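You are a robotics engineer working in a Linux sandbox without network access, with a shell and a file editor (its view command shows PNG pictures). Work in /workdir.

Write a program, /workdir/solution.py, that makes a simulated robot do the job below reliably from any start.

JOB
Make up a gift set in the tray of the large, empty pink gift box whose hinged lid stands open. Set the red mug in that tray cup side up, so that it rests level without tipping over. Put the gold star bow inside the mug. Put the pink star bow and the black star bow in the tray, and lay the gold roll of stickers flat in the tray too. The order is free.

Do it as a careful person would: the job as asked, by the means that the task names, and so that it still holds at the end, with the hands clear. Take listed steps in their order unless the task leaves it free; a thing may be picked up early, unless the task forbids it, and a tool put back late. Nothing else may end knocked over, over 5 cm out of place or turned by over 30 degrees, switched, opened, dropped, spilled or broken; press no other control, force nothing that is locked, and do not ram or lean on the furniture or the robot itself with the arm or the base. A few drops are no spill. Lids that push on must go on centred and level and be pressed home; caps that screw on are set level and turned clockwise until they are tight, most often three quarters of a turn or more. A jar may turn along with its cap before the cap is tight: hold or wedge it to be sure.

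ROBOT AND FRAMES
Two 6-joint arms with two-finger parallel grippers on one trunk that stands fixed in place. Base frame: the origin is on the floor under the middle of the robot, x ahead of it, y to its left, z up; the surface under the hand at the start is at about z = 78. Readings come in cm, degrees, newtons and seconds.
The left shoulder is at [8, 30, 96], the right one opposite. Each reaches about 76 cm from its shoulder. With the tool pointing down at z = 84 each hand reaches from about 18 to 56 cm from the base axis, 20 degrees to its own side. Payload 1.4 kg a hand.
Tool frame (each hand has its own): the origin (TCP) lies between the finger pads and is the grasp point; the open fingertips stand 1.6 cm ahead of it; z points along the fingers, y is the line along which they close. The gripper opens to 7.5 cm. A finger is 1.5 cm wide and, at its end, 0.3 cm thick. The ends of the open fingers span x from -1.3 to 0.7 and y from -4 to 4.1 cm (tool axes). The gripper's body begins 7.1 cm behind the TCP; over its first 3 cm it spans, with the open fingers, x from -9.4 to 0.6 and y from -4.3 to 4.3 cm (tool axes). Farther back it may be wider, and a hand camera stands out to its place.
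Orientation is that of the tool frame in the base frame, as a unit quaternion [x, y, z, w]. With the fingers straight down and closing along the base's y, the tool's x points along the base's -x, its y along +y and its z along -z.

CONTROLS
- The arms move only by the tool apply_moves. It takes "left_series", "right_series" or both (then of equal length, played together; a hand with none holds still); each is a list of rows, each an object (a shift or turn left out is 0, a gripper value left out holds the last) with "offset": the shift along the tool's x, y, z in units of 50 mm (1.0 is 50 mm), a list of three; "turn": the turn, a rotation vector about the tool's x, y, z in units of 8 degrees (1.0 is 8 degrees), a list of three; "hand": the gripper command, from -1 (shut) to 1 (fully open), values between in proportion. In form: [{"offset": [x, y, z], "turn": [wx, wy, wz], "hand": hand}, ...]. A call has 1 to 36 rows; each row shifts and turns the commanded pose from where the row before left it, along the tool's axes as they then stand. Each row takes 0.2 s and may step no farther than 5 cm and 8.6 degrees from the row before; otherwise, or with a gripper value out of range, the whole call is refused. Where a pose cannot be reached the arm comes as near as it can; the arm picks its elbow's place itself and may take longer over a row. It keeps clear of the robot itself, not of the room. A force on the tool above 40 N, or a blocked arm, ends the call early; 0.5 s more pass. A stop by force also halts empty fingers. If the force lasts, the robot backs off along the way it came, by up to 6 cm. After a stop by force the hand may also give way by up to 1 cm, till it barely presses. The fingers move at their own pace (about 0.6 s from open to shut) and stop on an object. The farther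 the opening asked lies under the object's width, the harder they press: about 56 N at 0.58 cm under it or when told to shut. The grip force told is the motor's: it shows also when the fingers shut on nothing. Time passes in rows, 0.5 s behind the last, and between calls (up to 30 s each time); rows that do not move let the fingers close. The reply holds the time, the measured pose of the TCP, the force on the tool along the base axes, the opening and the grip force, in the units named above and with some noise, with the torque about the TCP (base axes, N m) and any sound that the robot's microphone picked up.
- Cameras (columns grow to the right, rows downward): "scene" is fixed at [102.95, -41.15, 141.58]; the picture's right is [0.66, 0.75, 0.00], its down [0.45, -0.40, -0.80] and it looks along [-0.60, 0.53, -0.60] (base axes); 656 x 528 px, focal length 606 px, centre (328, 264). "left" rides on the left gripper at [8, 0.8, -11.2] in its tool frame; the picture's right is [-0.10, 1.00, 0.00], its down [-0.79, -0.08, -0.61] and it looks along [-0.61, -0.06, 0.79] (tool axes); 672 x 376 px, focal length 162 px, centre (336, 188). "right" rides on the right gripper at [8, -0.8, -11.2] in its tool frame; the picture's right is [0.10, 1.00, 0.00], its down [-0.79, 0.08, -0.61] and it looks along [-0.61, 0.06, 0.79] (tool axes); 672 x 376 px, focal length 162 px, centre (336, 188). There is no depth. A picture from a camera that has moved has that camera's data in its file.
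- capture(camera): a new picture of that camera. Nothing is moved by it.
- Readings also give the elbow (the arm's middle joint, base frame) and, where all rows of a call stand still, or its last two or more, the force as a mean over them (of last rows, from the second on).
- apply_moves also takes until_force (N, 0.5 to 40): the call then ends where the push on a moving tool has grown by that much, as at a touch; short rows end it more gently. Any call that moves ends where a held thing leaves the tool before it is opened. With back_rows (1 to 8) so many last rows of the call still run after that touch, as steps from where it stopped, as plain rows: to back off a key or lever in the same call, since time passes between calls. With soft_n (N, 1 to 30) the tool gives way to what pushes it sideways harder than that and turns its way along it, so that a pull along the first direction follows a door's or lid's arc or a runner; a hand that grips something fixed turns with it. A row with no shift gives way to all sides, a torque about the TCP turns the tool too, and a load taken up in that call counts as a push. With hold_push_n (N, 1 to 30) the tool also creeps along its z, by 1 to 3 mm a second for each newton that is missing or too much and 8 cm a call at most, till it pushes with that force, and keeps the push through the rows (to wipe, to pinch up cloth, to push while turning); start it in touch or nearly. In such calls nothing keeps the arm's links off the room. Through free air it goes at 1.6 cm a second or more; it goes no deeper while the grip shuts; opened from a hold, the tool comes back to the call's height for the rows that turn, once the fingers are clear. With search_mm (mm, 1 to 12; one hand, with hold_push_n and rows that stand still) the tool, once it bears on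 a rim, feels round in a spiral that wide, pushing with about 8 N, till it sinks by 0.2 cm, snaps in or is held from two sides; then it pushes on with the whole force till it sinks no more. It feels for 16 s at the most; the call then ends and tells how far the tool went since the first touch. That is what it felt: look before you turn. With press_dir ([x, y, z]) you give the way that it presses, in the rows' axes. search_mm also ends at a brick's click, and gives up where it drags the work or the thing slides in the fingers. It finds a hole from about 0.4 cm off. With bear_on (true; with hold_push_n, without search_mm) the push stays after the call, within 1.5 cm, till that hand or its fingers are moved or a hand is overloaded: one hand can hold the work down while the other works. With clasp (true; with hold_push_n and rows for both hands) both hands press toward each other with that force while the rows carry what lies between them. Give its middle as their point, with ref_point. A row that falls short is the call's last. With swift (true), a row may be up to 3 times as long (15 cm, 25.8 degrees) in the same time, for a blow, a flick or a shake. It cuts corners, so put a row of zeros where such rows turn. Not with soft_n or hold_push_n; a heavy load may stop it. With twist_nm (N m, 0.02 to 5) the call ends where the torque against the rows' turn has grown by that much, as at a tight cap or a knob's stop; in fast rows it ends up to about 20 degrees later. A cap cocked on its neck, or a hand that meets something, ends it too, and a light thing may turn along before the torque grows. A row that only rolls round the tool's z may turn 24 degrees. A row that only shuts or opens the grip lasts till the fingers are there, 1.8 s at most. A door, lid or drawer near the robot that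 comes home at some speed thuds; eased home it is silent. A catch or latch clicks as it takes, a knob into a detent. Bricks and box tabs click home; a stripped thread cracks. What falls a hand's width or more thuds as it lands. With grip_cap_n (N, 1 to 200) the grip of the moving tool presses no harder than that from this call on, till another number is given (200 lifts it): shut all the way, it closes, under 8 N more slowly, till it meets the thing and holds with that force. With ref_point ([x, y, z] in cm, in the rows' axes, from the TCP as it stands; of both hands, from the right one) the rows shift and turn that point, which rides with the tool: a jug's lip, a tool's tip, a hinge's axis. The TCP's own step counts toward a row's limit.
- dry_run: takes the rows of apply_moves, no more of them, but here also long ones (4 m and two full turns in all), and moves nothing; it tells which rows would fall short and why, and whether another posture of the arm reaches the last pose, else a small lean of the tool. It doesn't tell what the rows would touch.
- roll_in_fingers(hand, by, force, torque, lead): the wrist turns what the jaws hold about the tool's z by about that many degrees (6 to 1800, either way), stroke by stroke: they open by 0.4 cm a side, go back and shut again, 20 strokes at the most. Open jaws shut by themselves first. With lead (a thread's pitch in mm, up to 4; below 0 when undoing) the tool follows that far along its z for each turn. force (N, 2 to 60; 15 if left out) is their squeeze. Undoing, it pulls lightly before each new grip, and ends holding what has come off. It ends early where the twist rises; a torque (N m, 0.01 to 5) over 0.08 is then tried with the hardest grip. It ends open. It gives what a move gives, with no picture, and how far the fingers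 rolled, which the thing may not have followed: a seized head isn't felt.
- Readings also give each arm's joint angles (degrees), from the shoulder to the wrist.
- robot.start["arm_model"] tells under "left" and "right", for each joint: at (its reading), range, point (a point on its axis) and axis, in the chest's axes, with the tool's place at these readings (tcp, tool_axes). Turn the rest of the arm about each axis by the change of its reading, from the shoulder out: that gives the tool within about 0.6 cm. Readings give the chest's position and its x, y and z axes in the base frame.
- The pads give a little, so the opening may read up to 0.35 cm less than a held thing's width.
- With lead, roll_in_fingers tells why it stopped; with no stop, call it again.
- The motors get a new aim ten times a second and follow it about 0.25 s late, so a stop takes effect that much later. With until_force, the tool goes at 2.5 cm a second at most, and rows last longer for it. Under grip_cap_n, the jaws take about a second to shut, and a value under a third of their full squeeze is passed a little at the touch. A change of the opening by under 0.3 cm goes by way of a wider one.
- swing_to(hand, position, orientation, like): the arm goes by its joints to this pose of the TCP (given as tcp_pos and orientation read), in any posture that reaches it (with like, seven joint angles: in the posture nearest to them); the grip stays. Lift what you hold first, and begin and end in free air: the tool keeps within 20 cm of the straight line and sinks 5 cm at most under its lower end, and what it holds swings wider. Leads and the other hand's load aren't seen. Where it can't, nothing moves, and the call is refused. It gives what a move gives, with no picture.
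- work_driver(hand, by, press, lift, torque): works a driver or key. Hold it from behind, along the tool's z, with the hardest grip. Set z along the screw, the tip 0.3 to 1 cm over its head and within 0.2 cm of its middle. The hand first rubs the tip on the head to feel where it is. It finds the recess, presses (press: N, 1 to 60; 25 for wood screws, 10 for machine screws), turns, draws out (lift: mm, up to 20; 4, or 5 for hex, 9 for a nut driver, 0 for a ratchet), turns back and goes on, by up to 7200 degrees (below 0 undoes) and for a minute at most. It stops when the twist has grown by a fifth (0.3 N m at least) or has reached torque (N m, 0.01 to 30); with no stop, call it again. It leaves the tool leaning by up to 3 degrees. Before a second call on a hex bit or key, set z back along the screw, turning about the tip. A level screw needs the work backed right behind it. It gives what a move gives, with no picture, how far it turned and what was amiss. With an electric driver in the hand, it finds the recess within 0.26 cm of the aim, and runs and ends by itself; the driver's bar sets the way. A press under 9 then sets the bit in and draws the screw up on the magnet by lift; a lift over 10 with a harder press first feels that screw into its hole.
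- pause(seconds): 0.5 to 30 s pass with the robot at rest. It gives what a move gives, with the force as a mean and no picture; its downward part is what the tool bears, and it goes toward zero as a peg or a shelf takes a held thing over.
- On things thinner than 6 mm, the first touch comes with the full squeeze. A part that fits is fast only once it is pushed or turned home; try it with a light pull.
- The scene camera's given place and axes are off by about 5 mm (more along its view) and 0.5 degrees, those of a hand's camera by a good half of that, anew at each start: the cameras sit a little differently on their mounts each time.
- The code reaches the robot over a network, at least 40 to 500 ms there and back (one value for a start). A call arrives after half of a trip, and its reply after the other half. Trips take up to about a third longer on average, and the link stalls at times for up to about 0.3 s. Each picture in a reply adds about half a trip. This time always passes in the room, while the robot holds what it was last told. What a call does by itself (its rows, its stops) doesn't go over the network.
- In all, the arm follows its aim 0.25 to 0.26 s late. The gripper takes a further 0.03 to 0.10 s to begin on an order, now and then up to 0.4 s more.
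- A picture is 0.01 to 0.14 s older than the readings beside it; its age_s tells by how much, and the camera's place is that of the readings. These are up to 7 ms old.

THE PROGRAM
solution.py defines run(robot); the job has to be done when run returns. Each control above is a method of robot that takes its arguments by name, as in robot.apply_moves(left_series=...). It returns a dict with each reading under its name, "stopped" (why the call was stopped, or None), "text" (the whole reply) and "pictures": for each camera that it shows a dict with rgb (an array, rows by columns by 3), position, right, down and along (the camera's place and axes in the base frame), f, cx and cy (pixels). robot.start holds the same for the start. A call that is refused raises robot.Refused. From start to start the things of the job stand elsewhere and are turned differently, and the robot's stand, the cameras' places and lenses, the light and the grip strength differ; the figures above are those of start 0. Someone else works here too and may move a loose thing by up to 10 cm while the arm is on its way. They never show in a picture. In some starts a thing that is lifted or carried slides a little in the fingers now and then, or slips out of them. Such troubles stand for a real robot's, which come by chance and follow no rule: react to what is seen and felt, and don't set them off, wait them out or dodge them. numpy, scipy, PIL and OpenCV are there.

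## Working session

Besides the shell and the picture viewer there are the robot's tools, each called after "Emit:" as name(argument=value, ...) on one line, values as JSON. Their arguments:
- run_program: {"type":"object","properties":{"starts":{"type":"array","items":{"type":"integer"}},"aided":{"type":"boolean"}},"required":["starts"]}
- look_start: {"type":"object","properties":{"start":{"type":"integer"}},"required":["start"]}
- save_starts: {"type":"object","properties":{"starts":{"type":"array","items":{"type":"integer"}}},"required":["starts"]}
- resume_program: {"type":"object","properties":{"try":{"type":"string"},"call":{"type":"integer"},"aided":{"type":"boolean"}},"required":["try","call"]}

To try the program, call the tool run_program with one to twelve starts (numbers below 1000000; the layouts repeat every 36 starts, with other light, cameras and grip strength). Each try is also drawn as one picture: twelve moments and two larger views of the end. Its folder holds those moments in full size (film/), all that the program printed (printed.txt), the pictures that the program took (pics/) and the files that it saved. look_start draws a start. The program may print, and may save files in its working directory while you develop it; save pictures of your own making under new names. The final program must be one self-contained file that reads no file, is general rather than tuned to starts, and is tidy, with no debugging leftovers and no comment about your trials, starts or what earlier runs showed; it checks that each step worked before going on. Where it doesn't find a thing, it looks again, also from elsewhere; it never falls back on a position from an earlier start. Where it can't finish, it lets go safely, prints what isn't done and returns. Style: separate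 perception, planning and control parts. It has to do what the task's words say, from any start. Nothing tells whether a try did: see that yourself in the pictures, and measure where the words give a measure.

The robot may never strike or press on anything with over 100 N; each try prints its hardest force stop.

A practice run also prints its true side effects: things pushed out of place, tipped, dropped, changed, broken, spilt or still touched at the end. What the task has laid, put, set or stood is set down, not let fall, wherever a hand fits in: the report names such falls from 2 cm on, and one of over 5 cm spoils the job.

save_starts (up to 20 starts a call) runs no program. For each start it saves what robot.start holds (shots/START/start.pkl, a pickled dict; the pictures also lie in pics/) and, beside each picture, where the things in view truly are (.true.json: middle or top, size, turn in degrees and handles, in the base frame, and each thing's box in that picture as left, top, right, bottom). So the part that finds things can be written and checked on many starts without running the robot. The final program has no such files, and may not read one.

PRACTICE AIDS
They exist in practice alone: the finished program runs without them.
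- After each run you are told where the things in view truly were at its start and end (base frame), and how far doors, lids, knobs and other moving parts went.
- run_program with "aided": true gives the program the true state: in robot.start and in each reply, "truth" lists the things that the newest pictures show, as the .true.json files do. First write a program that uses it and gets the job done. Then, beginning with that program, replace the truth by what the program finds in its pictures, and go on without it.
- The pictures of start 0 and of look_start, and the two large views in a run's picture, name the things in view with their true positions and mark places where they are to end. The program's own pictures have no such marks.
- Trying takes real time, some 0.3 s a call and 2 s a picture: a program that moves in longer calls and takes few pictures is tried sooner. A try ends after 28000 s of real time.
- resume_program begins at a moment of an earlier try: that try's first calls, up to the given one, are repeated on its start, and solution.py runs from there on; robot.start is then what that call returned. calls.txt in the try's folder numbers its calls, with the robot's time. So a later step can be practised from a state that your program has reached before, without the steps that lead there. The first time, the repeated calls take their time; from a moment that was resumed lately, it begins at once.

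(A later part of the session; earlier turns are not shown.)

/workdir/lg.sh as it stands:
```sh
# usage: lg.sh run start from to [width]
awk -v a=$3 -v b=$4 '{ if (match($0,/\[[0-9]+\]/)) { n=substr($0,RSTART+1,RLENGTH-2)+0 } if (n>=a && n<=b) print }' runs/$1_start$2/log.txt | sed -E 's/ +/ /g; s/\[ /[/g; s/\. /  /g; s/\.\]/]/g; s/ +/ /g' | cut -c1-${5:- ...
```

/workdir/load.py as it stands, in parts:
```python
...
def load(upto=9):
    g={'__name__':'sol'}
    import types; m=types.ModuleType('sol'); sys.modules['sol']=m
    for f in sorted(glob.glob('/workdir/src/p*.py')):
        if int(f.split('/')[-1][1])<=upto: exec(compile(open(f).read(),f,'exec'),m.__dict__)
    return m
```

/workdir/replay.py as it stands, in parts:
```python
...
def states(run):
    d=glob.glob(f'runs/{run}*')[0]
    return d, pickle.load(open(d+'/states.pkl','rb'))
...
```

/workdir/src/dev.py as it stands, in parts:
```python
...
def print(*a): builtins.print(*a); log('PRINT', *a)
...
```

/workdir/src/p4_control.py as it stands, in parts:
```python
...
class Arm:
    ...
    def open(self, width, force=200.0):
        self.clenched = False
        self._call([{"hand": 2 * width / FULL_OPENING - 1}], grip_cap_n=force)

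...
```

Emit:
run_program(starts=[303,309,327,333,339,341,345,354,328,343,375,381], aided=true)

```text
start 303: the program ran to its end; ended at 274 s after 173 calls; force stops 0; side effects: none; picture: runs/035_start303/film.png
truly, at the start (base frame, cm): mug middle [73.2, -15.2, 82.7], turned 154.0 degrees; pink large magnetic gift box tray top [77.0, -44.0, 78.2], turned -92.0 degrees; star bow middle [51.9, 4.3, 78.9], turned -41.0 degrees; star bow middle [55.9, -16.9, 78.9], turned 94.0 degrees; star bow middle [36.9, -23.7, 78.9], turned 21.0 degrees; seal sticker roll middle [47.6, -52.0, 79.5], turned -65.0 degrees; black rag middle [47.4, -38.0, 78.2]; sliding gift box middle [66.0, 40.0, 80.2], turned -180.0 degrees; ribbon spool middle [68.0, 24.0, 79.4], turned -164.0 degrees; cord offcut middle [46.9, -62.0, 78.2]; smoothing block middle [66.0, 57.0, 79.1], turned -100.0 degrees; pink magnetic gift box ribbon tab middle [78.3, 38.0, 79.6], turned to 0.0 degrees (shut -150.0, open 150.0); large magnetic gift box middle [77.0, -44.0, 81.5], turned -92.0 degrees
truly, at the end (base frame, cm): mug middle [69.5, -52.9, 83.0], turned 120.0 degrees; pink large magnetic gift box tray top [77.0, -44.0, 78.2], turned -92.0 degrees; star bow middle [70.1, -54.5, 79.9], turned -84.0 degrees; star bow middle [71.6, -37.5, 79.2], turned 73.0 degrees; star bow middle [74.6, -31.6, 79.2], turned 7.0 degrees; seal sticker roll middle [72.9, -45.1, 79.8], turned -29.0 degrees; cord offcut middle [46.9, -62.0, 78.2]; black rag middle [47.4, -38.0, 78.2]; smoothing block middle [66.0, 57.0, 79.1], turned -100.0 degrees; sliding gift box middle [66.0, 40.0, 80.2], turned -180.0 degrees
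truly, parts that move: pink magnetic gift box ribbon tab turns from -150 (shut) to 150 (open) degrees: 0 at the start, 0 to 0 on the way, 0 at the end; gold magnetic gift box ribbon tab turns from -150 (shut) to 150 (open) degrees: 0 at the start, 0 to 0 on the way, 0 at the end; pink sliding gift box ribbon tab turns from -150 (shut) to 150 (open) degrees: -0 at the start, -0 to -0 on the way, -0 at the end; gold magnetic gift box lid turns from 0 (shut) to 125 (open) degrees: -0 at the start, -0 to -0 on the way, -0 at the end; pink large magnetic gift box lid turns from 0 (shut) to 125 (open) degrees: 125 at the start, 125 to 125 on the way, 125 at the end; pink sliding gift box drawer slides from 0 (shut) to 100 (open) mm: -0 at the start, -0 to -0 on the way, -0 at the end; pink large magnetic gift box ribbon tab turns from -150 (shut) to 150 (open) degrees: -124.6 at the start, -124.6 to -124.6 on the way, -124.6 at the end
Setback: the pink star bow is not where it was
The gift set is made up.

start 309: the program ran to its end; ended at 277 s after 204 calls; force stops 0; side effects: none; picture: runs/035_start309/film.png
truly, at the start (base frame, cm): mug middle [65.6, 19.9, 82.7], turned -158.0 degrees; pink large magnetic gift box tray top [77.0, -14.0, 78.2], turned -92.0 degrees; star bow middle [49.4, 38.6, 78.9], turned 42.0 degrees; star bow middle [54.1, 10.6, 78.9], turned -24.0 degrees; star bow middle [34.8, 11.6, 78.9], turned -61.0 degrees; seal sticker roll middle [45.1, -23.3, 79.5], turned -67.0 degrees; cord offcut middle [46.9, -32.0, 78.2]; black rag middle [47.4, -8.0, 78.2]; ribbon spool middle [68.0, 54.0, 79.4], turned -164.0 degrees; large magnetic gift box middle [77.0, -14.0, 81.5], turned -92.0 degrees
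truly, at the end (base frame, cm): mug middle [69.0, -5.8, 83.0], turned 81.0 degrees; pink large magnetic gift box tray top [76.6, -14.0, 78.2], turned -92.0 degrees; star bow middle [73.0, -26.1, 79.2], turned -83.0 degrees; star bow middle [70.5, -20.6, 79.2], turned -107.0 degrees; seal sticker roll middle [74.0, -14.6, 79.8], turned -86.0 degrees; cord offcut middle [46.9, -32.0, 78.2]; ribbon spool middle [68.0, 54.0, 79.4], turned -164.0 degrees
truly, parts that move: pink magnetic gift box ribbon tab turns from -150 (shut) to 150 (open) degrees: 0 at the start, 0 to 0 on the way, 0 at the end; pink sliding gift box ribbon tab turns from -150 (shut) to 150 (open) degrees: -0 at the start, -0 to -0 on the way, -0 at the end; gold magnetic gift box ribbon tab turns from -150 (shut) to 150 (open) degrees: 0 at the start, 0 to 0 on the way, 0 at the end; gold magnetic gift box lid turns from 0 (shut) to 125 (open) degrees: -0 at the start, -0 to -0 on the way, -0 at the end; pink sliding gift box drawer slides from 0 (shut) to 100 (open) mm: -0 at the start, -0 to -0 on the way, -0 at the end; pink large magnetic gift box lid turns from 0 (shut) to 125 (open) degrees: 125 at the start, 125 to 125 on the way, 125 at the end; pink large magnetic gift box ribbon tab turns from -150 (shut) to 150 (open) degrees: -124.6 at the start, -125.3 to -124.6 on the way, -125.3 at the end
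The gift set is made up.

start 327: the program ran to its end; ended at 407 s after 237 calls; force stops 0; side effects: none; picture: runs/035_start327/film.png
truly, at the start (base frame, cm): mug middle [74.0, 13.6, 82.7], turned -168.0 degrees; pink large magnetic gift box tray top [77.0, -14.0, 78.2], turned -92.0 degrees; star bow middle [48.6, 20.0, 78.9], turned 79.0 degrees; star bow middle [49.0, 7.2, 78.9], turned -103.0 degrees; star bow middle [36.9, 20.1, 78.9], turned 146.0 degrees; seal sticker roll middle [43.4, -21.8, 79.5], turned 170.0 degrees; cord offcut middle [46.9, -32.0, 78.2]; black rag middle [47.4, -8.0, 78.2]; ribbon spool middle [68.0, 54.0, 79.4], turned -164.0 degrees; large magnetic gift box middle [77.0, -14.0, 81.5], turned -92.0 degrees
truly, at the end (base frame, cm): mug middle [71.8, -3.0, 83.0], turned 26.0 degrees; pink large magnetic gift box tray top [77.0, -14.0, 78.2], turned -92.0 degrees; star bow middle [70.1, -3.3, 79.9], turned -97.0 degrees; star bow middle [74.4, -10.4, 79.2], turned -148.0 degrees; star bow middle [71.9, -17.7, 79.2], turned 96.0 degrees; seal sticker roll middle [72.6, -25.4, 79.8], turned 142.0 degrees; cord offcut middle [46.9, -32.0, 78.2]; ribbon spool middle [68.0, 54.0, 79.4], turned -164.0 degrees
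truly, parts that move: gold magnetic gift box ribbon tab turns from -150 (shut) to 150 (open) degrees: 0 at the start, 0 to 0 on the way, 0 at the end; gold magnetic gift box lid turns from 0 (shut) to 125 (open) degrees: -0 at the start, -0 to -0 on the way, -0 at the end; pink sliding gift box ribbon tab turns from -150 (shut) to 150 (open) degrees: -0 at the start, -0 to -0 on the way, -0 at the end; pink large magnetic gift box lid turns from 0 (shut) to 125 (open) degrees: 125 at the start, 125 to 125 on the way, 125 at the end; pink sliding gift box drawer slides from 0 (shut) to 100 (open) mm: -0 at the start, -0 to -0 on the way, -0 at the end; pink large magnetic gift box ribbon tab turns from -150 (shut) to 150 (open) degrees: -124.6 at the start, -124.6 to -124.6 on the way, -124.6 at the end
The gift set is made up.

start 333: the program ran to its end; ended at 353 s after 221 calls; force stops 0; side effects: none; picture: runs/035_start333/film.png
truly, at the start (base frame, cm): mug middle [68.2, 11.4, 82.7], turned -12.0 degrees; pink large magnetic gift box tray top [77.0, -24.0, 78.2], turned -92.0 degrees; star bow middle [48.2, 26.7, 78.9], turned -3.0 degrees; star bow middle [47.2, 1.4, 78.9], turned 101.0 degrees; star bow middle [35.8, 20.6, 78.9], turned 178.0 degrees; seal sticker roll middle [49.4, -32.3, 79.5], turned -128.0 degrees; cord offcut middle [46.9, -42.0, 78.2]; black rag middle [47.4, -18.0, 78.2]; ribbon spool middle [68.0, 44.0, 79.4], turned -164.0 degrees; large magnetic gift box middle [77.0, -24.0, 81.5], turned -92.0 degrees; sliding gift box middle [66.0, 60.0, 80.2], turned -180.0 degrees
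truly, at the end (base frame, cm): mug middle [73.4, -13.8, 83.0], turned -18.0 degrees; pink large magnetic gift box tray top [77.0, -24.0, 78.2], turned -92.0 degrees; star bow middle [71.5, -13.2, 79.9], turned -12.0 degrees; star bow middle [74.4, -34.7, 79.2], turned 61.0 degrees; star bow middle [69.5, -28.9, 79.2], turned 112.0 degrees; seal sticker roll middle [73.0, -22.3, 79.8], turned -99.0 degrees; cord offcut middle [46.9, -42.0, 78.2]; sliding gift box middle [66.0, 60.0, 80.2], turned -180.0 degrees; ribbon spool middle [68.0, 44.0, 79.4], turned -164.0 degrees; black rag middle [47.4, -18.0, 78.2]; smoothing block middle [66.0, 77.0, 79.1], turned -100.0 degrees
truly, parts that move: gold magnetic gift box ribbon tab turns from -150 (shut) to 150 (open) degrees: 0 at the start, 0 to 0 on the way, 0 at the end; pink magnetic gift box ribbon tab turns from -150 (shut) to 150 (open) degrees: 0 at the start, 0 to 0 on the way, 0 at the end; pink sliding gift box ribbon tab turns from -150 (shut) to 150 (open) degrees: -0 at the start, -0 to -0 on the way, -0 at the end; gold magnetic gift box lid turns from 0 (shut) to 125 (open) degrees: -0 at the start, -0 to -0 on the way, -0 at the end; pink sliding gift box drawer slides from 0 (shut) to 100 (open) mm: -0 at the start, -0 to -0 on the way, -0 at the end; pink large magnetic gift box lid turns from 0 (shut) to 125 (open) degrees: 125 at the start, 125 to 125 on the way, 125 at the end; pink large magnetic gift box ribbon tab turns from -150 (shut) to 150 (open) degrees: -124.6 at the start, -124.6 to -124.6 on the way, -124.6 at the end
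The gift set is made up.

start 339: the program ran to its end; ended at 224 s after 167 calls; force stops 0; side effects: none; picture: runs/035_start339/film.png
truly, at the start (base frame, cm): mug middle [73.2, -15.2, 82.7], turned 154.0 degrees; pink large magnetic gift box tray top [77.0, -44.0, 78.2], turned -92.0 degrees; star bow middle [51.9, 4.3, 78.9], turned -41.0 degrees; star bow middle [55.9, -16.9, 78.9], turned 94.0 degrees; star bow middle [36.9, -23.7, 78.9], turned 21.0 degrees; seal sticker roll middle [47.6, -52.0, 79.5], turned -65.0 degrees; black rag middle [47.4, -38.0, 78.2]; sliding gift box middle [66.0, 40.0, 80.2], turned -180.0 degrees; ribbon spool middle [68.0, 24.0, 79.4], turned -164.0 degrees; cord offcut middle [46.9, -62.0, 78.2]; smoothing block middle [66.0, 57.0, 79.1], turned -100.0 degrees; pink magnetic gift box ribbon tab middle [78.3, 38.0, 79.6], turned to 0.0 degrees (shut -150.0, open 150.0); large magnetic gift box middle [77.0, -44.0, 81.5], turned -92.0 degrees
truly, at the end (base frame, cm): mug middle [69.2, -53.2, 83.0], turned 124.0 degrees; pink large magnetic gift box tray top [77.0, -44.0, 78.2], turned -92.0 degrees; star bow middle [70.6, -54.9, 79.9], turned -99.0 degrees; star bow middle [71.4, -37.5, 79.2], turned 51.0 degrees; seal sticker roll middle [73.0, -45.1, 79.8], turned -28.0 degrees; cord offcut middle [46.9, -62.0, 78.2]; black rag middle [47.4, -38.0, 78.2]; smoothing block middle [66.0, 57.0, 79.1], turned -100.0 degrees; sliding gift box middle [66.0, 40.0, 80.2], turned -180.0 degrees
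truly, parts that move: pink magnetic gift box ribbon tab turns from -150 (shut) to 150 (open) degrees: 0 at the start, 0 to 0 on the way, 0 at the end; gold magnetic gift box ribbon tab turns from -150 (shut) to 150 (open) degrees: 0 at the start, 0 to 0 on the way, 0 at the end; pink sliding gift box ribbon tab turns from -150 (shut) to 150 (open) degrees: -0 at the start, -0 to -0 on the way, -0 at the end; gold magnetic gift box lid turns from 0 (shut) to 125 (open) degrees: -0 at the start, -0 to -0 on the way, -0 at the end; pink sliding gift box drawer slides from 0 (shut) to 100 (open) mm: -0 at the start, -0 to -0 on the way, -0 at the end; pink large magnetic gift box lid turns from 0 (shut) to 125 (open) degrees: 125 at the start, 125 to 125 on the way, 125 at the end; pink large magnetic gift box ribbon tab turns from -150 (shut) to 150 (open) degrees: -124.6 at the start, -124.6 to -124.6 on the way, -124.6 at the end
The gift set is made up.

start 341: the program ran to its end; ended at 291 s after 233 calls; force stops 0; side effects: none; picture: runs/035_start341/film.png
truly, at the start (base frame, cm): mug middle [70.3, 26.0, 82.7], turned 47.0 degrees; pink large magnetic gift box tray top [77.0, -14.0, 78.2], turned -92.0 degrees; star bow middle [54.6, 25.4, 78.9], turned 136.0 degrees; star bow middle [51.1, 5.6, 78.9], turned 65.0 degrees; star bow middle [43.6, 16.7, 78.9], turned -7.0 degrees; seal sticker roll middle [47.8, -24.5, 79.5], turned 38.0 degrees; cord offcut middle [46.9, -32.0, 78.2]; black rag middle [47.4, -8.0, 78.2]; ribbon spool middle [68.0, 54.0, 79.4], turned -164.0 degrees; large magnetic gift box middle [77.0, -14.0, 81.5], turned -92.0 degrees
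truly, at the end (base frame, cm): mug middle [71.4, -4.4, 83.0], turned 7.0 degrees; pink large magnetic gift box tray top [77.0, -14.0, 78.2], turned -92.0 degrees; star bow middle [74.4, -10.3, 79.2], turned 43.0 degrees; star bow middle [73.2, -17.5, 79.2], turned -66.0 degrees; seal sticker roll middle [72.7, -25.2, 79.8], turned 15.0 degrees; cord offcut middle [46.9, -32.0, 78.2]; sliding gift box middle [66.0, 70.0, 80.2], turned -180.0 degrees; ribbon spool middle [68.0, 54.0, 79.4], turned -164.0 degrees
truly, parts that move: gold magnetic gift box lid turns from 0 (shut) to 125 (open) degrees: -0 at the start, -0 to -0 on the way, -0 at the end; pink sliding gift box ribbon tab turns from -150 (shut) to 150 (open) degrees: -0 at the start, -0 to -0 on the way, -0 at the end; pink sliding gift box drawer slides from 0 (shut) to 100 (open) mm: -0 at the start, -0 to -0 on the way, -0 at the end; pink large magnetic gift box lid turns from 0 (shut) to 125 (open) degrees: 125 at the start, 125 to 125 on the way, 125 at the end; pink large magnetic gift box ribbon tab turns from -150 (shut) to 150 (open) degrees: -124.6 at the start, -124.6 to -124.6 on the way, -124.6 at the end; gold magnetic gift box ribbon tab turns from -150 (shut) to 150 (open) degrees: 0 at the start, 0 to 0 on the way, 0 at the end
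Setback: the red mug has slid in the fingers
The gift set is made up.

start 345: the program ran to its end; ended at 267 s after 194 calls; force stops 0; side effects: none; picture: runs/035_start345/film.png
truly, at the start (base frame, cm): mug middle [65.6, 19.9, 82.7], turned -158.0 degrees; pink large magnetic gift box tray top [77.0, -14.0, 78.2], turned -92.0 degrees; star bow middle [49.4, 38.6, 78.9], turned 42.0 degrees; star bow middle [54.1, 10.6, 78.9], turned -24.0 degrees; star bow middle [34.8, 11.6, 78.9], turned -61.0 degrees; seal sticker roll middle [45.1, -23.3, 79.5], turned -67.0 degrees; cord offcut middle [46.9, -32.0, 78.2]; black rag middle [47.4, -8.0, 78.2]; ribbon spool middle [68.0, 54.0, 79.4], turned -164.0 degrees; large magnetic gift box middle [77.0, -14.0, 81.5], turned -92.0 degrees
truly, at the end (base frame, cm): mug middle [70.2, -5.6, 83.0], turned 83.0 degrees; pink large magnetic gift box tray top [77.0, -14.0, 78.2], turned -92.0 degrees; star bow middle [70.3, -7.3, 79.9], turned 4.0 degrees; star bow middle [72.8, -20.3, 79.2], turned -58.0 degrees; star bow middle [74.0, -26.5, 79.2], turned -141.0 degrees; seal sticker roll middle [74.2, -14.1, 79.8], turned -43.0 degrees; cord offcut middle [46.9, -32.0, 78.2]; sliding gift box middle [66.0, 70.0, 80.2], turned -180.0 degrees; ribbon spool middle [68.0, 54.0, 79.4], turned -164.0 degrees
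truly, parts that move: pink magnetic gift box ribbon tab turns from -150 (shut) to 150 (open) degrees: 0 at the start, 0 to 0 on the way, 0 at the end; pink sliding gift box ribbon tab turns from -150 (shut) to 150 (open) degrees: -0 at the start, -0 to -0 on the way, -0 at the end; gold magnetic gift box ribbon tab turns from -150 (shut) to 150 (open) degrees: 0 at the start, 0 to 0 on the way, 0 at the end; gold magnetic gift box lid turns from 0 (shut) to 125 (open) degrees: -0 at the start, -0 to -0 on the way, -0 at the end; pink sliding gift box drawer slides from 0 (shut) to 100 (open) mm: -0 at the start, -0 to -0 on the way, -0 at the end; pink large magnetic gift box lid turns from 0 (shut) to 125 (open) degrees: 125 at the start, 125 to 125 on the way, 125 at the end; pink large magnetic gift box ribbon tab turns from -150 (shut) to 150 (open) degrees: -124.6 at the start, -124.6 to -124.6 on the way, -124.6 at the end
The gift set is made up.

start 354: the program ran to its end; ended at 297 s after 213 calls; force stops 0; side effects: none; picture: runs/035_start354/film.png
truly, at the start (base frame, cm): mug middle [71.1, 20.7, 82.7], turned -151.0 degrees; pink large magnetic gift box tray top [77.0, -14.0, 78.2], turned -92.0 degrees; star bow middle [42.6, 27.2, 78.9], turned 63.0 degrees; star bow middle [47.5, 6.8, 78.9], turned 105.0 degrees; star bow middle [35.2, 13.1, 78.9], turned 102.0 degrees; seal sticker roll middle [53.3, -21.8, 79.5], turned 87.0 degrees; cord offcut middle [46.9, -32.0, 78.2]; black rag middle [47.4, -8.0, 78.2]; ribbon spool middle [68.0, 54.0, 79.4], turned -164.0 degrees; large magnetic gift box middle [77.0, -14.0, 81.5], turned -92.0 degrees
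truly, at the end (base frame, cm): mug middle [69.9, -3.9, 83.0], turned -135.0 degrees; pink large magnetic gift box tray top [77.0, -14.0, 78.2], turned -92.0 degrees; star bow middle [70.9, -2.5, 79.9], turned 53.0 degrees; star bow middle [70.8, -26.1, 79.2], turned 47.0 degrees; star bow middle [70.9, -18.7, 79.2], turned 55.0 degrees; seal sticker roll middle [72.8, -12.4, 79.8], turned 92.0 degrees; cord offcut middle [46.9, -32.0, 78.2]; ribbon spool middle [68.0, 54.0, 79.4], turned -164.0 degrees; sliding gift box middle [66.0, 70.0, 80.2], turned -180.0 degrees
truly, parts that move: gold magnetic gift box lid turns from 0 (shut) to 125 (open) degrees: -0 at the start, -0 to -0 on the way, -0 at the end; pink sliding gift box ribbon tab turns from -150 (shut) to 150 (open) degrees: -0 at the start, -0 to -0 on the way, -0 at the end; pink sliding gift box drawer slides from 0 (shut) to 100 (open) mm: -0 at the start, -0 to -0 on the way, -0 at the end; pink large magnetic gift box lid turns from 0 (shut) to 125 (open) degrees: 125 at the start, 125 to 125 on the way, 125 at the end; pink large magnetic gift box ribbon tab turns from -150 (shut) to 150 (open) degrees: -124.6 at the start, -125.1 to -124.6 on the way, -125.1 at the end; gold magnetic gift box ribbon tab turns from -150 (shut) to 150 (open) degrees: 0 at the start, 0 to 0 on the way, 0 at the end; pink magnetic gift box ribbon tab turns from -150 (shut) to 150 (open) degrees: 0 at the start, 0 to 0 on the way, 0 at the end; pink magnetic gift box lid turns from 0 (shut) to 125 (open) degrees: -0 at the start, -0 to -0 on the way, -0 at the end
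The gift set is made up.

start 328: the program ran to its end; ended at 255 s after 177 calls; force stops 0; side effects: none; picture: runs/035_start328/film.png
truly, at the start (base frame, cm): mug middle [67.0, -20.1, 82.7], turned 64.0 degrees; pink large magnetic gift box tray top [51.6, -57.3, 78.2], turned -137.0 degrees; star bow middle [64.1, 3.0, 78.9], turned -150.0 degrees; star bow middle [58.0, -26.6, 78.9], turned -50.0 degrees; star bow middle [37.7, -14.2, 78.9], turned -1.0 degrees; seal sticker roll middle [26.7, -44.5, 79.5], turned 52.0 degrees; black rag middle [34.9, -32.1, 78.2]; cord offcut middle [17.6, -48.7, 78.2]; large magnetic gift box middle [51.6, -57.3, 81.5], turned -137.0 degrees
truly, at the end (base frame, cm): mug middle [53.7, -58.4, 83.0], turned 46.0 degrees; pink large magnetic gift box tray top [51.6, -57.3, 78.2], turned -137.0 degrees; star bow middle [51.8, -59.8, 79.9], turned 24.0 degrees; star bow middle [50.1, -69.1, 79.2], turned -108.0 degrees; star bow middle [52.2, -50.5, 79.2], turned -51.0 degrees; seal sticker roll middle [42.7, -58.2, 79.8], turned 28.0 degrees; cord offcut middle [17.6, -48.7, 78.2]; large magnetic gift box middle [51.6, -57.3, 81.5], turned -137.0 degrees; black rag middle [34.9, -32.1, 78.2]; pink large magnetic gift box lid middle [65.8, -72.5, 96.8], turned to 125.0 degrees (shut 0.0, open 125.0); pink large magnetic gift box ribbon tab middle [68.2, -75.0, 106.4], turned to -124.6 degrees (shut -150.0, open 150.0)
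truly, parts that move: pink large magnetic gift box lid turns from 0 (shut) to 125 (open) degrees: 125 at the start, 125 to 125 on the way, 125 at the end; pink large magnetic gift box ribbon tab turns from -150 (shut) to 150 (open) degrees: -124.6 at the start, -124.6 to -124.6 on the way, -124.6 at the end; gold magnetic gift box lid turns from 0 (shut) to 125 (open) degrees: -0 at the start, -0 to -0 on the way, -0 at the end; pink sliding gift box ribbon tab turns from -150 (shut) to 150 (open) degrees: -0 at the start, -0 to -0 on the way, -0 at the end; pink sliding gift box drawer slides from 0 (shut) to 100 (open) mm: -0 at the start, -0 to -0 on the way, -0 at the end; gold magnetic gift box ribbon tab turns from -150 (shut) to 150 (open) degrees: 0 at the start, 0 to 0 on the way, 0 at the end
The gift set is made up.

start 343: the program ran to its end; ended at 326 s after 179 calls; force stops 0; side effects: none; picture: runs/035_start343/film.png
truly, at the start (base frame, cm): mug middle [58.5, -25.2, 82.7], turned -121.0 degrees; pink large magnetic gift box tray top [51.6, -57.3, 78.2], turned -137.0 degrees; star bow middle [63.8, -12.2, 78.9], turned -61.0 degrees; star bow middle [40.9, -19.2, 78.9], turned -29.0 degrees; star bow middle [50.2, 1.3, 78.9], turned -12.0 degrees; seal sticker roll middle [27.6, -45.7, 79.5], turned -179.0 degrees; black rag middle [34.9, -32.1, 78.2]; cord offcut middle [17.6, -48.7, 78.2]; large magnetic gift box middle [51.6, -57.3, 81.5], turned -137.0 degrees; gold magnetic gift box ribbon tab middle [81.8, -39.4, 79.3], turned to 0.0 degrees (shut -150.0, open 150.0)
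truly, at the end (base frame, cm): mug middle [50.1, -56.6, 83.0], turned -176.0 degrees; pink large magnetic gift box tray top [51.6, -57.3, 78.2], turned -137.0 degrees; star bow middle [52.2, -56.6, 79.9], turned -108.0 degrees; star bow middle [40.7, -59.1, 79.2], turned -106.0 degrees; star bow middle [45.2, -63.9, 79.2], turned -65.0 degrees; seal sticker roll middle [54.0, -47.5, 79.8], turned 157.0 degrees; cord offcut middle [17.6, -48.7, 78.2]; large magnetic gift box middle [51.6, -57.3, 81.5], turned -137.0 degrees; black rag middle [34.9, -32.1, 78.2]; pink large magnetic gift box lid middle [65.8, -72.5, 96.8], turned to 125.0 degrees (shut 0.0, open 125.0)
truly, parts that move: gold magnetic gift box ribbon tab turns from -150 (shut) to 150 (open) degrees: 0 at the start, 0 to 0 on the way, 0 at the end; pink large magnetic gift box lid turns from 0 (shut) to 125 (open) degrees: 125 at the start, 125 to 125 on the way, 125 at the end; gold magnetic gift box lid turns from 0 (shut) to 125 (open) degrees: -0 at the start, -0 to -0 on the way, -0 at the end; pink sliding gift box ribbon tab turns from -150 (shut) to 150 (open) degrees: -0 at the start, -0 to -0 on the way, -0 at the end; pink large magnetic gift box ribbon tab turns from -150 (shut) to 150 (open) degrees: -124.6 at the start, -124.6 to -124.6 on the way, -124.6 at the end
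Setback: the black star bow is not where it was
The gift set is made up.

start 375: the program ran to its end; ended at 222 s after 166 calls; force stops 0; side effects: none; picture: runs/035_start375/film.png
truly, at the start (base frame, cm): mug middle [73.2, -15.2, 82.7], turned 154.0 degrees; pink large magnetic gift box tray top [77.0, -44.0, 78.2], turned -92.0 degrees; star bow middle [51.9, 4.3, 78.9], turned -41.0 degrees; star bow middle [55.9, -16.9, 78.9], turned 94.0 degrees; star bow middle [36.9, -23.7, 78.9], turned 21.0 degrees; seal sticker roll middle [47.6, -52.0, 79.5], turned -65.0 degrees; black rag middle [47.4, -38.0, 78.2]; sliding gift box middle [66.0, 40.0, 80.2], turned -180.0 degrees; ribbon spool middle [68.0, 24.0, 79.4], turned -164.0 degrees; cord offcut middle [46.9, -62.0, 78.2]; smoothing block middle [66.0, 57.0, 79.1], turned -100.0 degrees; pink magnetic gift box ribbon tab middle [78.3, 38.0, 79.6], turned to 0.0 degrees (shut -150.0, open 150.0); large magnetic gift box middle [77.0, -44.0, 81.5], turned -92.0 degrees
truly, at the end (base frame, cm): mug middle [69.8, -52.7, 83.0], turned 118.0 degrees; pink large magnetic gift box tray top [77.0, -44.0, 78.2], turned -92.0 degrees; star bow middle [70.9, -54.4, 79.9], turned -122.0 degrees; star bow middle [71.7, -37.5, 79.2], turned 73.0 degrees; star bow middle [74.9, -31.5, 79.2], turned 27.0 degrees; seal sticker roll middle [72.5, -44.9, 79.8], turned -30.0 degrees; cord offcut middle [46.9, -62.0, 78.2]; black rag middle [47.4, -38.0, 78.2]; smoothing block middle [66.0, 57.0, 79.1], turned -100.0 degrees; sliding gift box middle [66.0, 40.0, 80.2], turned -180.0 degrees
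truly, parts that move: pink magnetic gift box ribbon tab turns from -150 (shut) to 150 (open) degrees: 0 at the start, 0 to 0 on the way, 0 at the end; gold magnetic gift box ribbon tab turns from -150 (shut) to 150 (open) degrees: 0 at the start, 0 to 0 on the way, 0 at the end; pink sliding gift box ribbon tab turns from -150 (shut) to 150 (open) degrees: -0 at the start, -0 to -0 on the way, -0 at the end; gold magnetic gift box lid turns from 0 (shut) to 125 (open) degrees: -0 at the start, -0 to -0 on the way, -0 at the end; pink large magnetic gift box lid turns from 0 (shut) to 125 (open) degrees: 125 at the start, 125 to 125 on the way, 125 at the end; pink sliding gift box drawer slides from 0 (shut) to 100 (open) mm: -0 at the start, -0 to -0 on the way, -0 at the end; pink large magnetic gift box ribbon tab turns from -150 (shut) to 150 (open) degrees: -124.6 at the start, -124.6 to -124.6 on the way, -124.6 at the end
The gift set is made up.

start 381: the program ran to its end; ended at 317 s after 224 calls; force stops 0; side effects: none; picture: runs/035_start381/film.png
truly, at the start (base frame, cm): mug middle [65.6, 19.9, 82.7], turned -158.0 degrees; pink large magnetic gift box tray top [77.0, -14.0, 78.2], turned -92.0 degrees; star bow middle [49.4, 38.6, 78.9], turned 42.0 degrees; star bow middle [54.1, 10.6, 78.9], turned -24.0 degrees; star bow middle [34.8, 11.6, 78.9], turned -61.0 degrees; seal sticker roll middle [45.1, -23.3, 79.5], turned -67.0 degrees; cord offcut middle [46.9, -32.0, 78.2]; black rag middle [47.4, -8.0, 78.2]; ribbon spool middle [68.0, 54.0, 79.4], turned -164.0 degrees; large magnetic gift box middle [77.0, -14.0, 81.5], turned -92.0 degrees
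truly, at the end (base frame, cm): mug middle [69.3, -5.7, 83.0], turned 83.0 degrees; pink large magnetic gift box tray top [77.0, -14.0, 78.2], turned -92.0 degrees; star bow middle [68.7, -8.0, 79.9], turned -101.0 degrees; star bow middle [72.5, -20.4, 79.2], turned -56.0 degrees; star bow middle [73.5, -26.3, 79.2], turned -128.0 degrees; seal sticker roll middle [74.7, -13.5, 79.8], turned -84.0 degrees; cord offcut middle [46.9, -32.0, 78.2]
truly, parts that move: gold magnetic gift box ribbon tab turns from -150 (shut) to 150 (open) degrees: 0 at the start, 0 to 0 on the way, 0 at the end; pink sliding gift box ribbon tab turns from -150 (shut) to 150 (open) degrees: -0 at the start, -0 to -0 on the way, -0 at the end; pink magnetic gift box ribbon tab turns from -150 (shut) to 150 (open) degrees: 0 at the start, 0 to 0 on the way, 0 at the end; gold magnetic gift box lid turns from 0 (shut) to 125 (open) degrees: -0 at the start, -0 to -0 on the way, -0 at the end; pink sliding gift box drawer slides from 0 (shut) to 100 (open) mm: -0 at the start, -0 to -0 on the way, -0 at the end; pink large magnetic gift box lid turns from 0 (shut) to 125 (open) degrees: 125 at the start, 125 to 125 on the way, 125 at the end; pink large magnetic gift box ribbon tab turns from -150 (shut) to 150 (open) degrees: -124.6 at the start, -124.6 to -124.6 on the way, -124.6 at the end
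Setback: the gold roll of stickers is not where it was
The gift set is made up.
```

```bash
cd /workdir; for s in 339 309 341; do echo == $s; grep '^ truth' runs/035_start$s/log.txt | tail -5 | cut -c1-200; done; grep -h -A3 "^SET red mug" runs/035_start303/log.txt | head -0; for s in 303 309 327 333 339 341 345 354 328 343 375 381; do awk '/^SET red mug/{f=1} f&&/lowered/{print; c=4; f=0; next} c>0{print; c--}' runs/035_start$s/log.txt | sed -e 's/lag.*F/F/' | cut -c1-120 | tr '\n' ' ' | sed -e 's/\[[0-9]*\] t[0-9.]* [lr] rows [0-9]* at//g' -e 's/F \[[^]]*\]//g' | cut -c1-260; echo; done
```

```text
== 339
== 309
== 341
  lowered 3 err [ 0.01 -0.01 -0.09] rot 0.1    [ 74.88 -15.92  89.27] [12. 60. -0.]  w 5.99 g 0.1  ('heard', 'thud')    [ 74.8  -15.86  88.87] [12. 60.  0.]  w 2.53 g 0.1     [ 74.53 -15.92  90.14] [12. 58. -0.]  w 2.53 g 0.1     [ 74.14 -16.05  93.64] [12. 59

  lowered 3 err [0.04 0.   0.05] rot 0.3    [67.17 21.11 89.42] [-8. 45.  0.]  w 5.98 g 0.0  ('heard', 'thud')    [67.26 21.09 89.34] [-8. 45. -0.]  w 2.62 g 0.1     [67.06 21.11 91.05] [-8. 44. -0.]  w 2.62 g 0.1     [66.6  21.18 93.81] [-8. 44.  0.]  w 2.62 

  lowered 3 err [ 0.04 -0.06  0.17] rot 0.3    [74.7  14.35 89.39] [-14.  65.   1.]  w 6.02 g 0.1     [74.69 14.32 89.25] [-14.  65.   1.]  w 2.54 g 0.0     [74.62 14.35 90.89] [-14.  64.   0.]  w 2.54 g 0.0     [73.99 14.1  94.48] [-14.  65.   0.]  w 2.54 g 0

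  lowered 5 err [-0.06  0.09  0.02] rot 0.7    [66.29 10.91 89.34] [-17.  45.  -0.]  w 5.97 g 0.1     [66.37 11.1  89.4 ] [-18.  46.  -0.]  w 2.59 g 0.0     [66.23 11.12 91.39] [-17.  45.  -1.]  w 2.59 g 0.1     [66.07 11.16 94.92] [-17.  45.  -1.]  w 2.59 g 0

  lowered 3 err [-0.01  0.09  0.02] rot 0.3    [ 73.43 -18.73  89.78] [10. 60. -0.]  w 5.95 g 0.1  ('heard', 'thud')    [ 73.47 -18.78  89.35] [10. 60. -0.]  w 2.78 g 0.1     [ 73.47 -18.72  91.9 ] [10. 60. -0.]  w 2.52 g 0.0     [ 72.6  -18.76  93.81] [10. 59

  lowered 3 err [0.02 0.01 0.07] rot 0.1    [67.67 23.04 89.65] [-6. 50.  0.]  w 6.04 g 0.0     [67.66 23.1  89.51] [-6. 50.  0.]  w 2.52 g 0.0     [67.61 23.12 91.48] [-6. 49. -0.]  w 2.52 g 0.1     [67.34 22.91 93.39] [-7. 48. -0.]  w 2.52 g 0.1  

  lowered 3 err [0.03 0.02 0.08] rot 0.4    [67.53 20.02 89.66] [-9. 45.  0.]  w 6.04 g 0.1     [67.51 19.98 89.56] [-9. 45.  0.]  w 2.54 g 0.1     [67.39 20.05 91.54] [-9. 44.  0.]  w 2.54 g 0.1     [66.93 20.23 94.04] [-9. 44.  0.]  w 2.54 g 0.1  

  lowered 3 err [ 0.   -0.11  0.27] rot 0.4    [72.27 21.4  89.85] [-7. 55.  0.]  w 6.06 g 0.1  ('heard', 'thud')    [72.26 21.41 89.83] [-7. 55. -0.]  w 2.55 g 0.1     [72.36 21.41 92.3 ] [-7. 55. -0.]  w 2.55 g 0.0     [71.31 21.41 94.01] [-7. 54. -0.]  w 2.

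  lowered 3 err [-0.03  0.03 -0.01] rot 0.6    [ 65.98 -21.07  91.42] [ 9. 40. -1.]  w 5.97 g 0.0     [ 65.99 -21.06  91.36] [ 9. 40. -0.]  w 2.57 g 0.0     [ 66.01 -21.02  94.51] [ 9. 41. -1.]  w 2.57 g 0.0     [ 65.76 -21.12  97.73] [ 9. 41. -0.]  w 2.57 g 0

  lowered 3 err [-0.11 -0.   -0.06] rot 0.6    [ 60.32 -24.15  89.6 ] [ 6. 30. -0.]  w 5.99 g 0.1     [ 60.32 -24.15  89.59] [ 6. 30. -0.]  w 2.76 g 0.0     [ 60.11 -24.13  91.75] [ 6. 29. -0.]  w 2.57 g 0.1     [ 60.24 -24.18  95.36] [ 6. 30. -0.]  w 2.57 g 0

  lowered 3 err [0.17 0.02 0.53] rot 0.9    [ 76.66 -14.25  89.04] [12. 64.  0.]  w 6.08 g 0.0     [ 76.86 -14.19  89.31] [12. 65.  0.]  w 2.59 g 0.1     [ 76.6  -14.28  90.03] [12. 63.  0.]  w 2.59 g 0.0     [ 77.25 -14.14  94.24] [12. 65.  0.]  w 2.59 g 0.2 

  lowered 5 err [-0.08  0.05 -0.06] rot 0.5    [67.48 21.12 89.49] [-8. 45. -0.]  w 6.0 g 0.0  ('heard', 'thud')    [67.46 21.07 89.38] [-8. 45. -0.]  w 2.59 g 0.0     [67.41 21.12 91.47] [-8. 45.  0.]  w 2.59 g 0.1     [66.99 21.32 93.44] [-8. 44.  0.]  w 2.5
```

View /workdir/runs/035_start339/film.png

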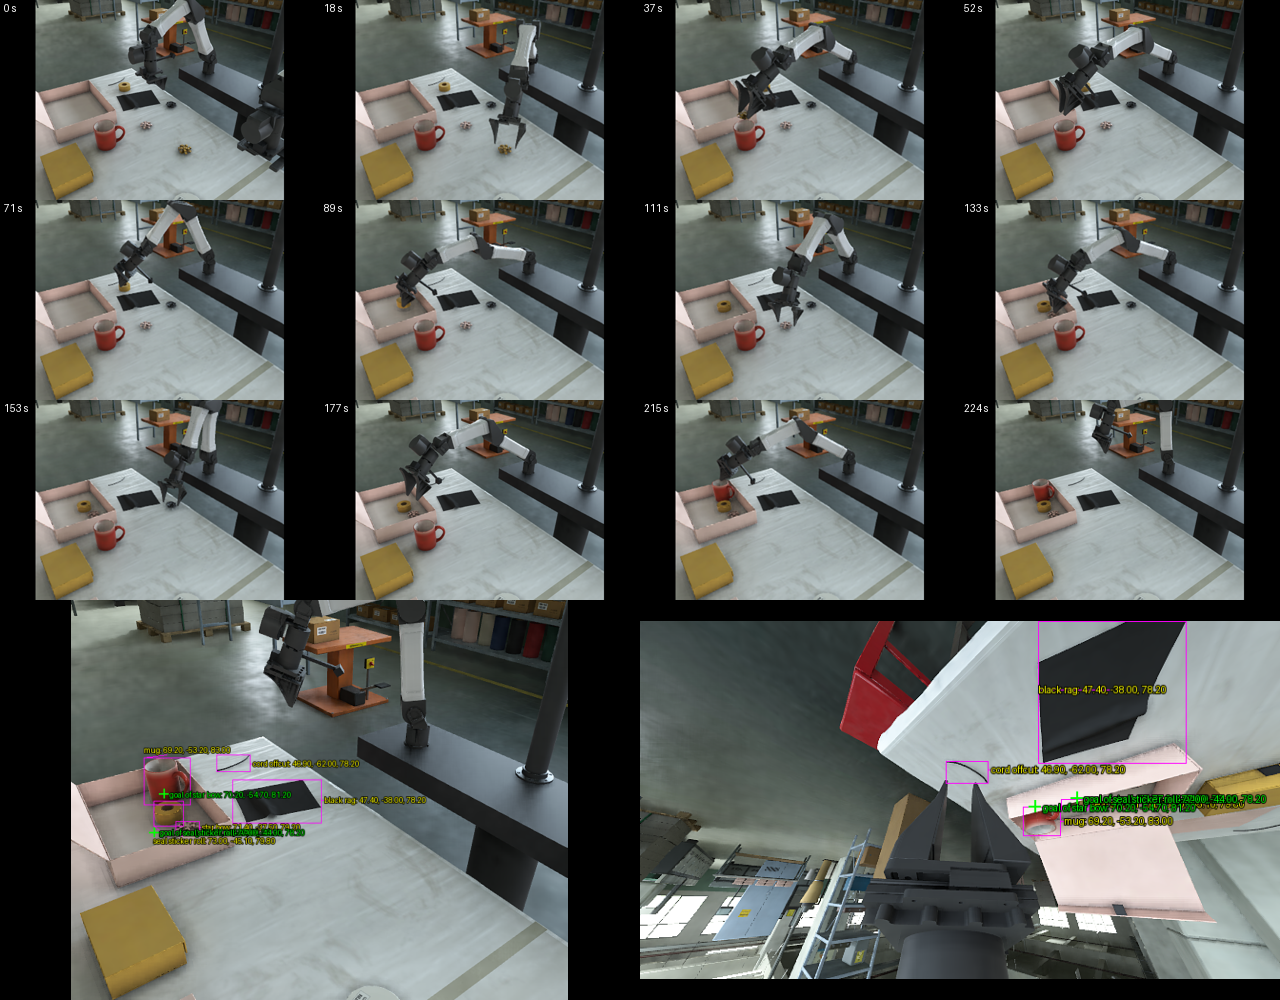

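```bash
cd /workdir && cat > lastbows.py <<'EOF'
import pickle,sys,glob
for d in sorted(sum([glob.glob(f'runs/{p}*') for p in sys.argv[1:]],[])):
    st=pickle.load(open(d+'/states.pkl','rb'))
    best=None
    for e in st:
        T=e[4] or []
        b=[t for t in T if t['name']=='star bow']
        if len(b)==3: best=(e[0],[t['centre'] for t in b],[t['centre'] for t in T if t['name']=='mug'])
    print(d[5:],'last n',st[-1][0],best)
EOF
python3 lastbows.py 035_start339 035_start309 035_start341; ./lg.sh 035 339 120 140 200 | grep -A1 LOOK | cut -c1-220
```

```text
035_start309 last n 204 (37, [[67.7, 20.8, 79.6], [54.1, 10.6, 78.9], [34.8, 11.6, 78.9]], [[65.6, 19.9, 82.7]])
035_start339 last n 167 (132, [[75.5, -16.2, 79.6], [71.4, -37.5, 79.2], [74.3, -31.8, 79.2]], [[73.2, -15.2, 82.7]])
035_start341 last n 233 (40, [[68.9, 25.1, 79.6], [51.1, 5.6, 78.9], [43.6, 16.7, 78.9]], [[70.3, 26.0, 82.7]])
LOOK [121] right True twist [2 0.3 -1.5] shift [-1.08 -2.42 -0.65] grip [0.92 0 1.84] up [-0.18 -0.05 0.98] | red mu[74.3 -17.8] gold r[72.3 -47.9] pink s[70.5 -39.9] h2
 truth mug[73.9 -18.5 82.7] star[74.5 -18.7 79.6] star[70.3 -40 79.2] star[71.3 -34 91.1]tilt10<tool [0.4 -0 0.9]> seal[71.9 -47.6 79.8]
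--
LOOK [131] right True twist [2.1 0.4 -1.6] shift [-1.14 -2.55 -0.78] | red mu[74.3 -17.8] gold r[72.3 -47.9] pink s[70.5 -39.9] black [73.1 -34.3] h2
 truth mug[73.9 -18.5 82.7] star[74.5 -18.7 79.6] star[70.3 -40 79.2] star[73.3 -34.3 79.2] seal[71.9 -47.6 79.8]
LOOK [132] scene None | red mu[74.3 -17.8] gold r[72.3 -47.9] pink s[70.5 -39.9] black [73.1 -34.3] h2
 truth mug[73.9 -18.5 82.7] star[74.5 -18.7 79.6] star[70.3 -40 79.2] star[73.3 -34.3 79.2] seal[71.9 -47.6 79.8]
--
LOOK [136] right True twist [1.8 0.2 -1.3] shift [-0.68 -3.01 -0.86] | red mu[74.2 -18.5] gold r[72.5 -48.5] pink s[70.5 -39.9] black [73.1 -34.3] h2
 truth mug[73.9 -18.5 82.7] star[74.5 -18.7 79.6] star[70.3 -40 79.2] seal[71.9 -47.6 79.8]
--
LOOK [138] right True twist [2.1 0.3 -1.4] shift [-0.72 -2.98 -1.06] | red mu[74.4 -18.5] gold r[72.5 -48.5] pink s[70.5 -39.9] black [73.1 -34.3] h3
 truth mug[73.9 -18.5 82.7]<tool [4.5 3.8 3.5]> star[74.5 -18.7 79.6] star[70.3 -40 79.2] seal[71.9 -47.6 79.8]
```

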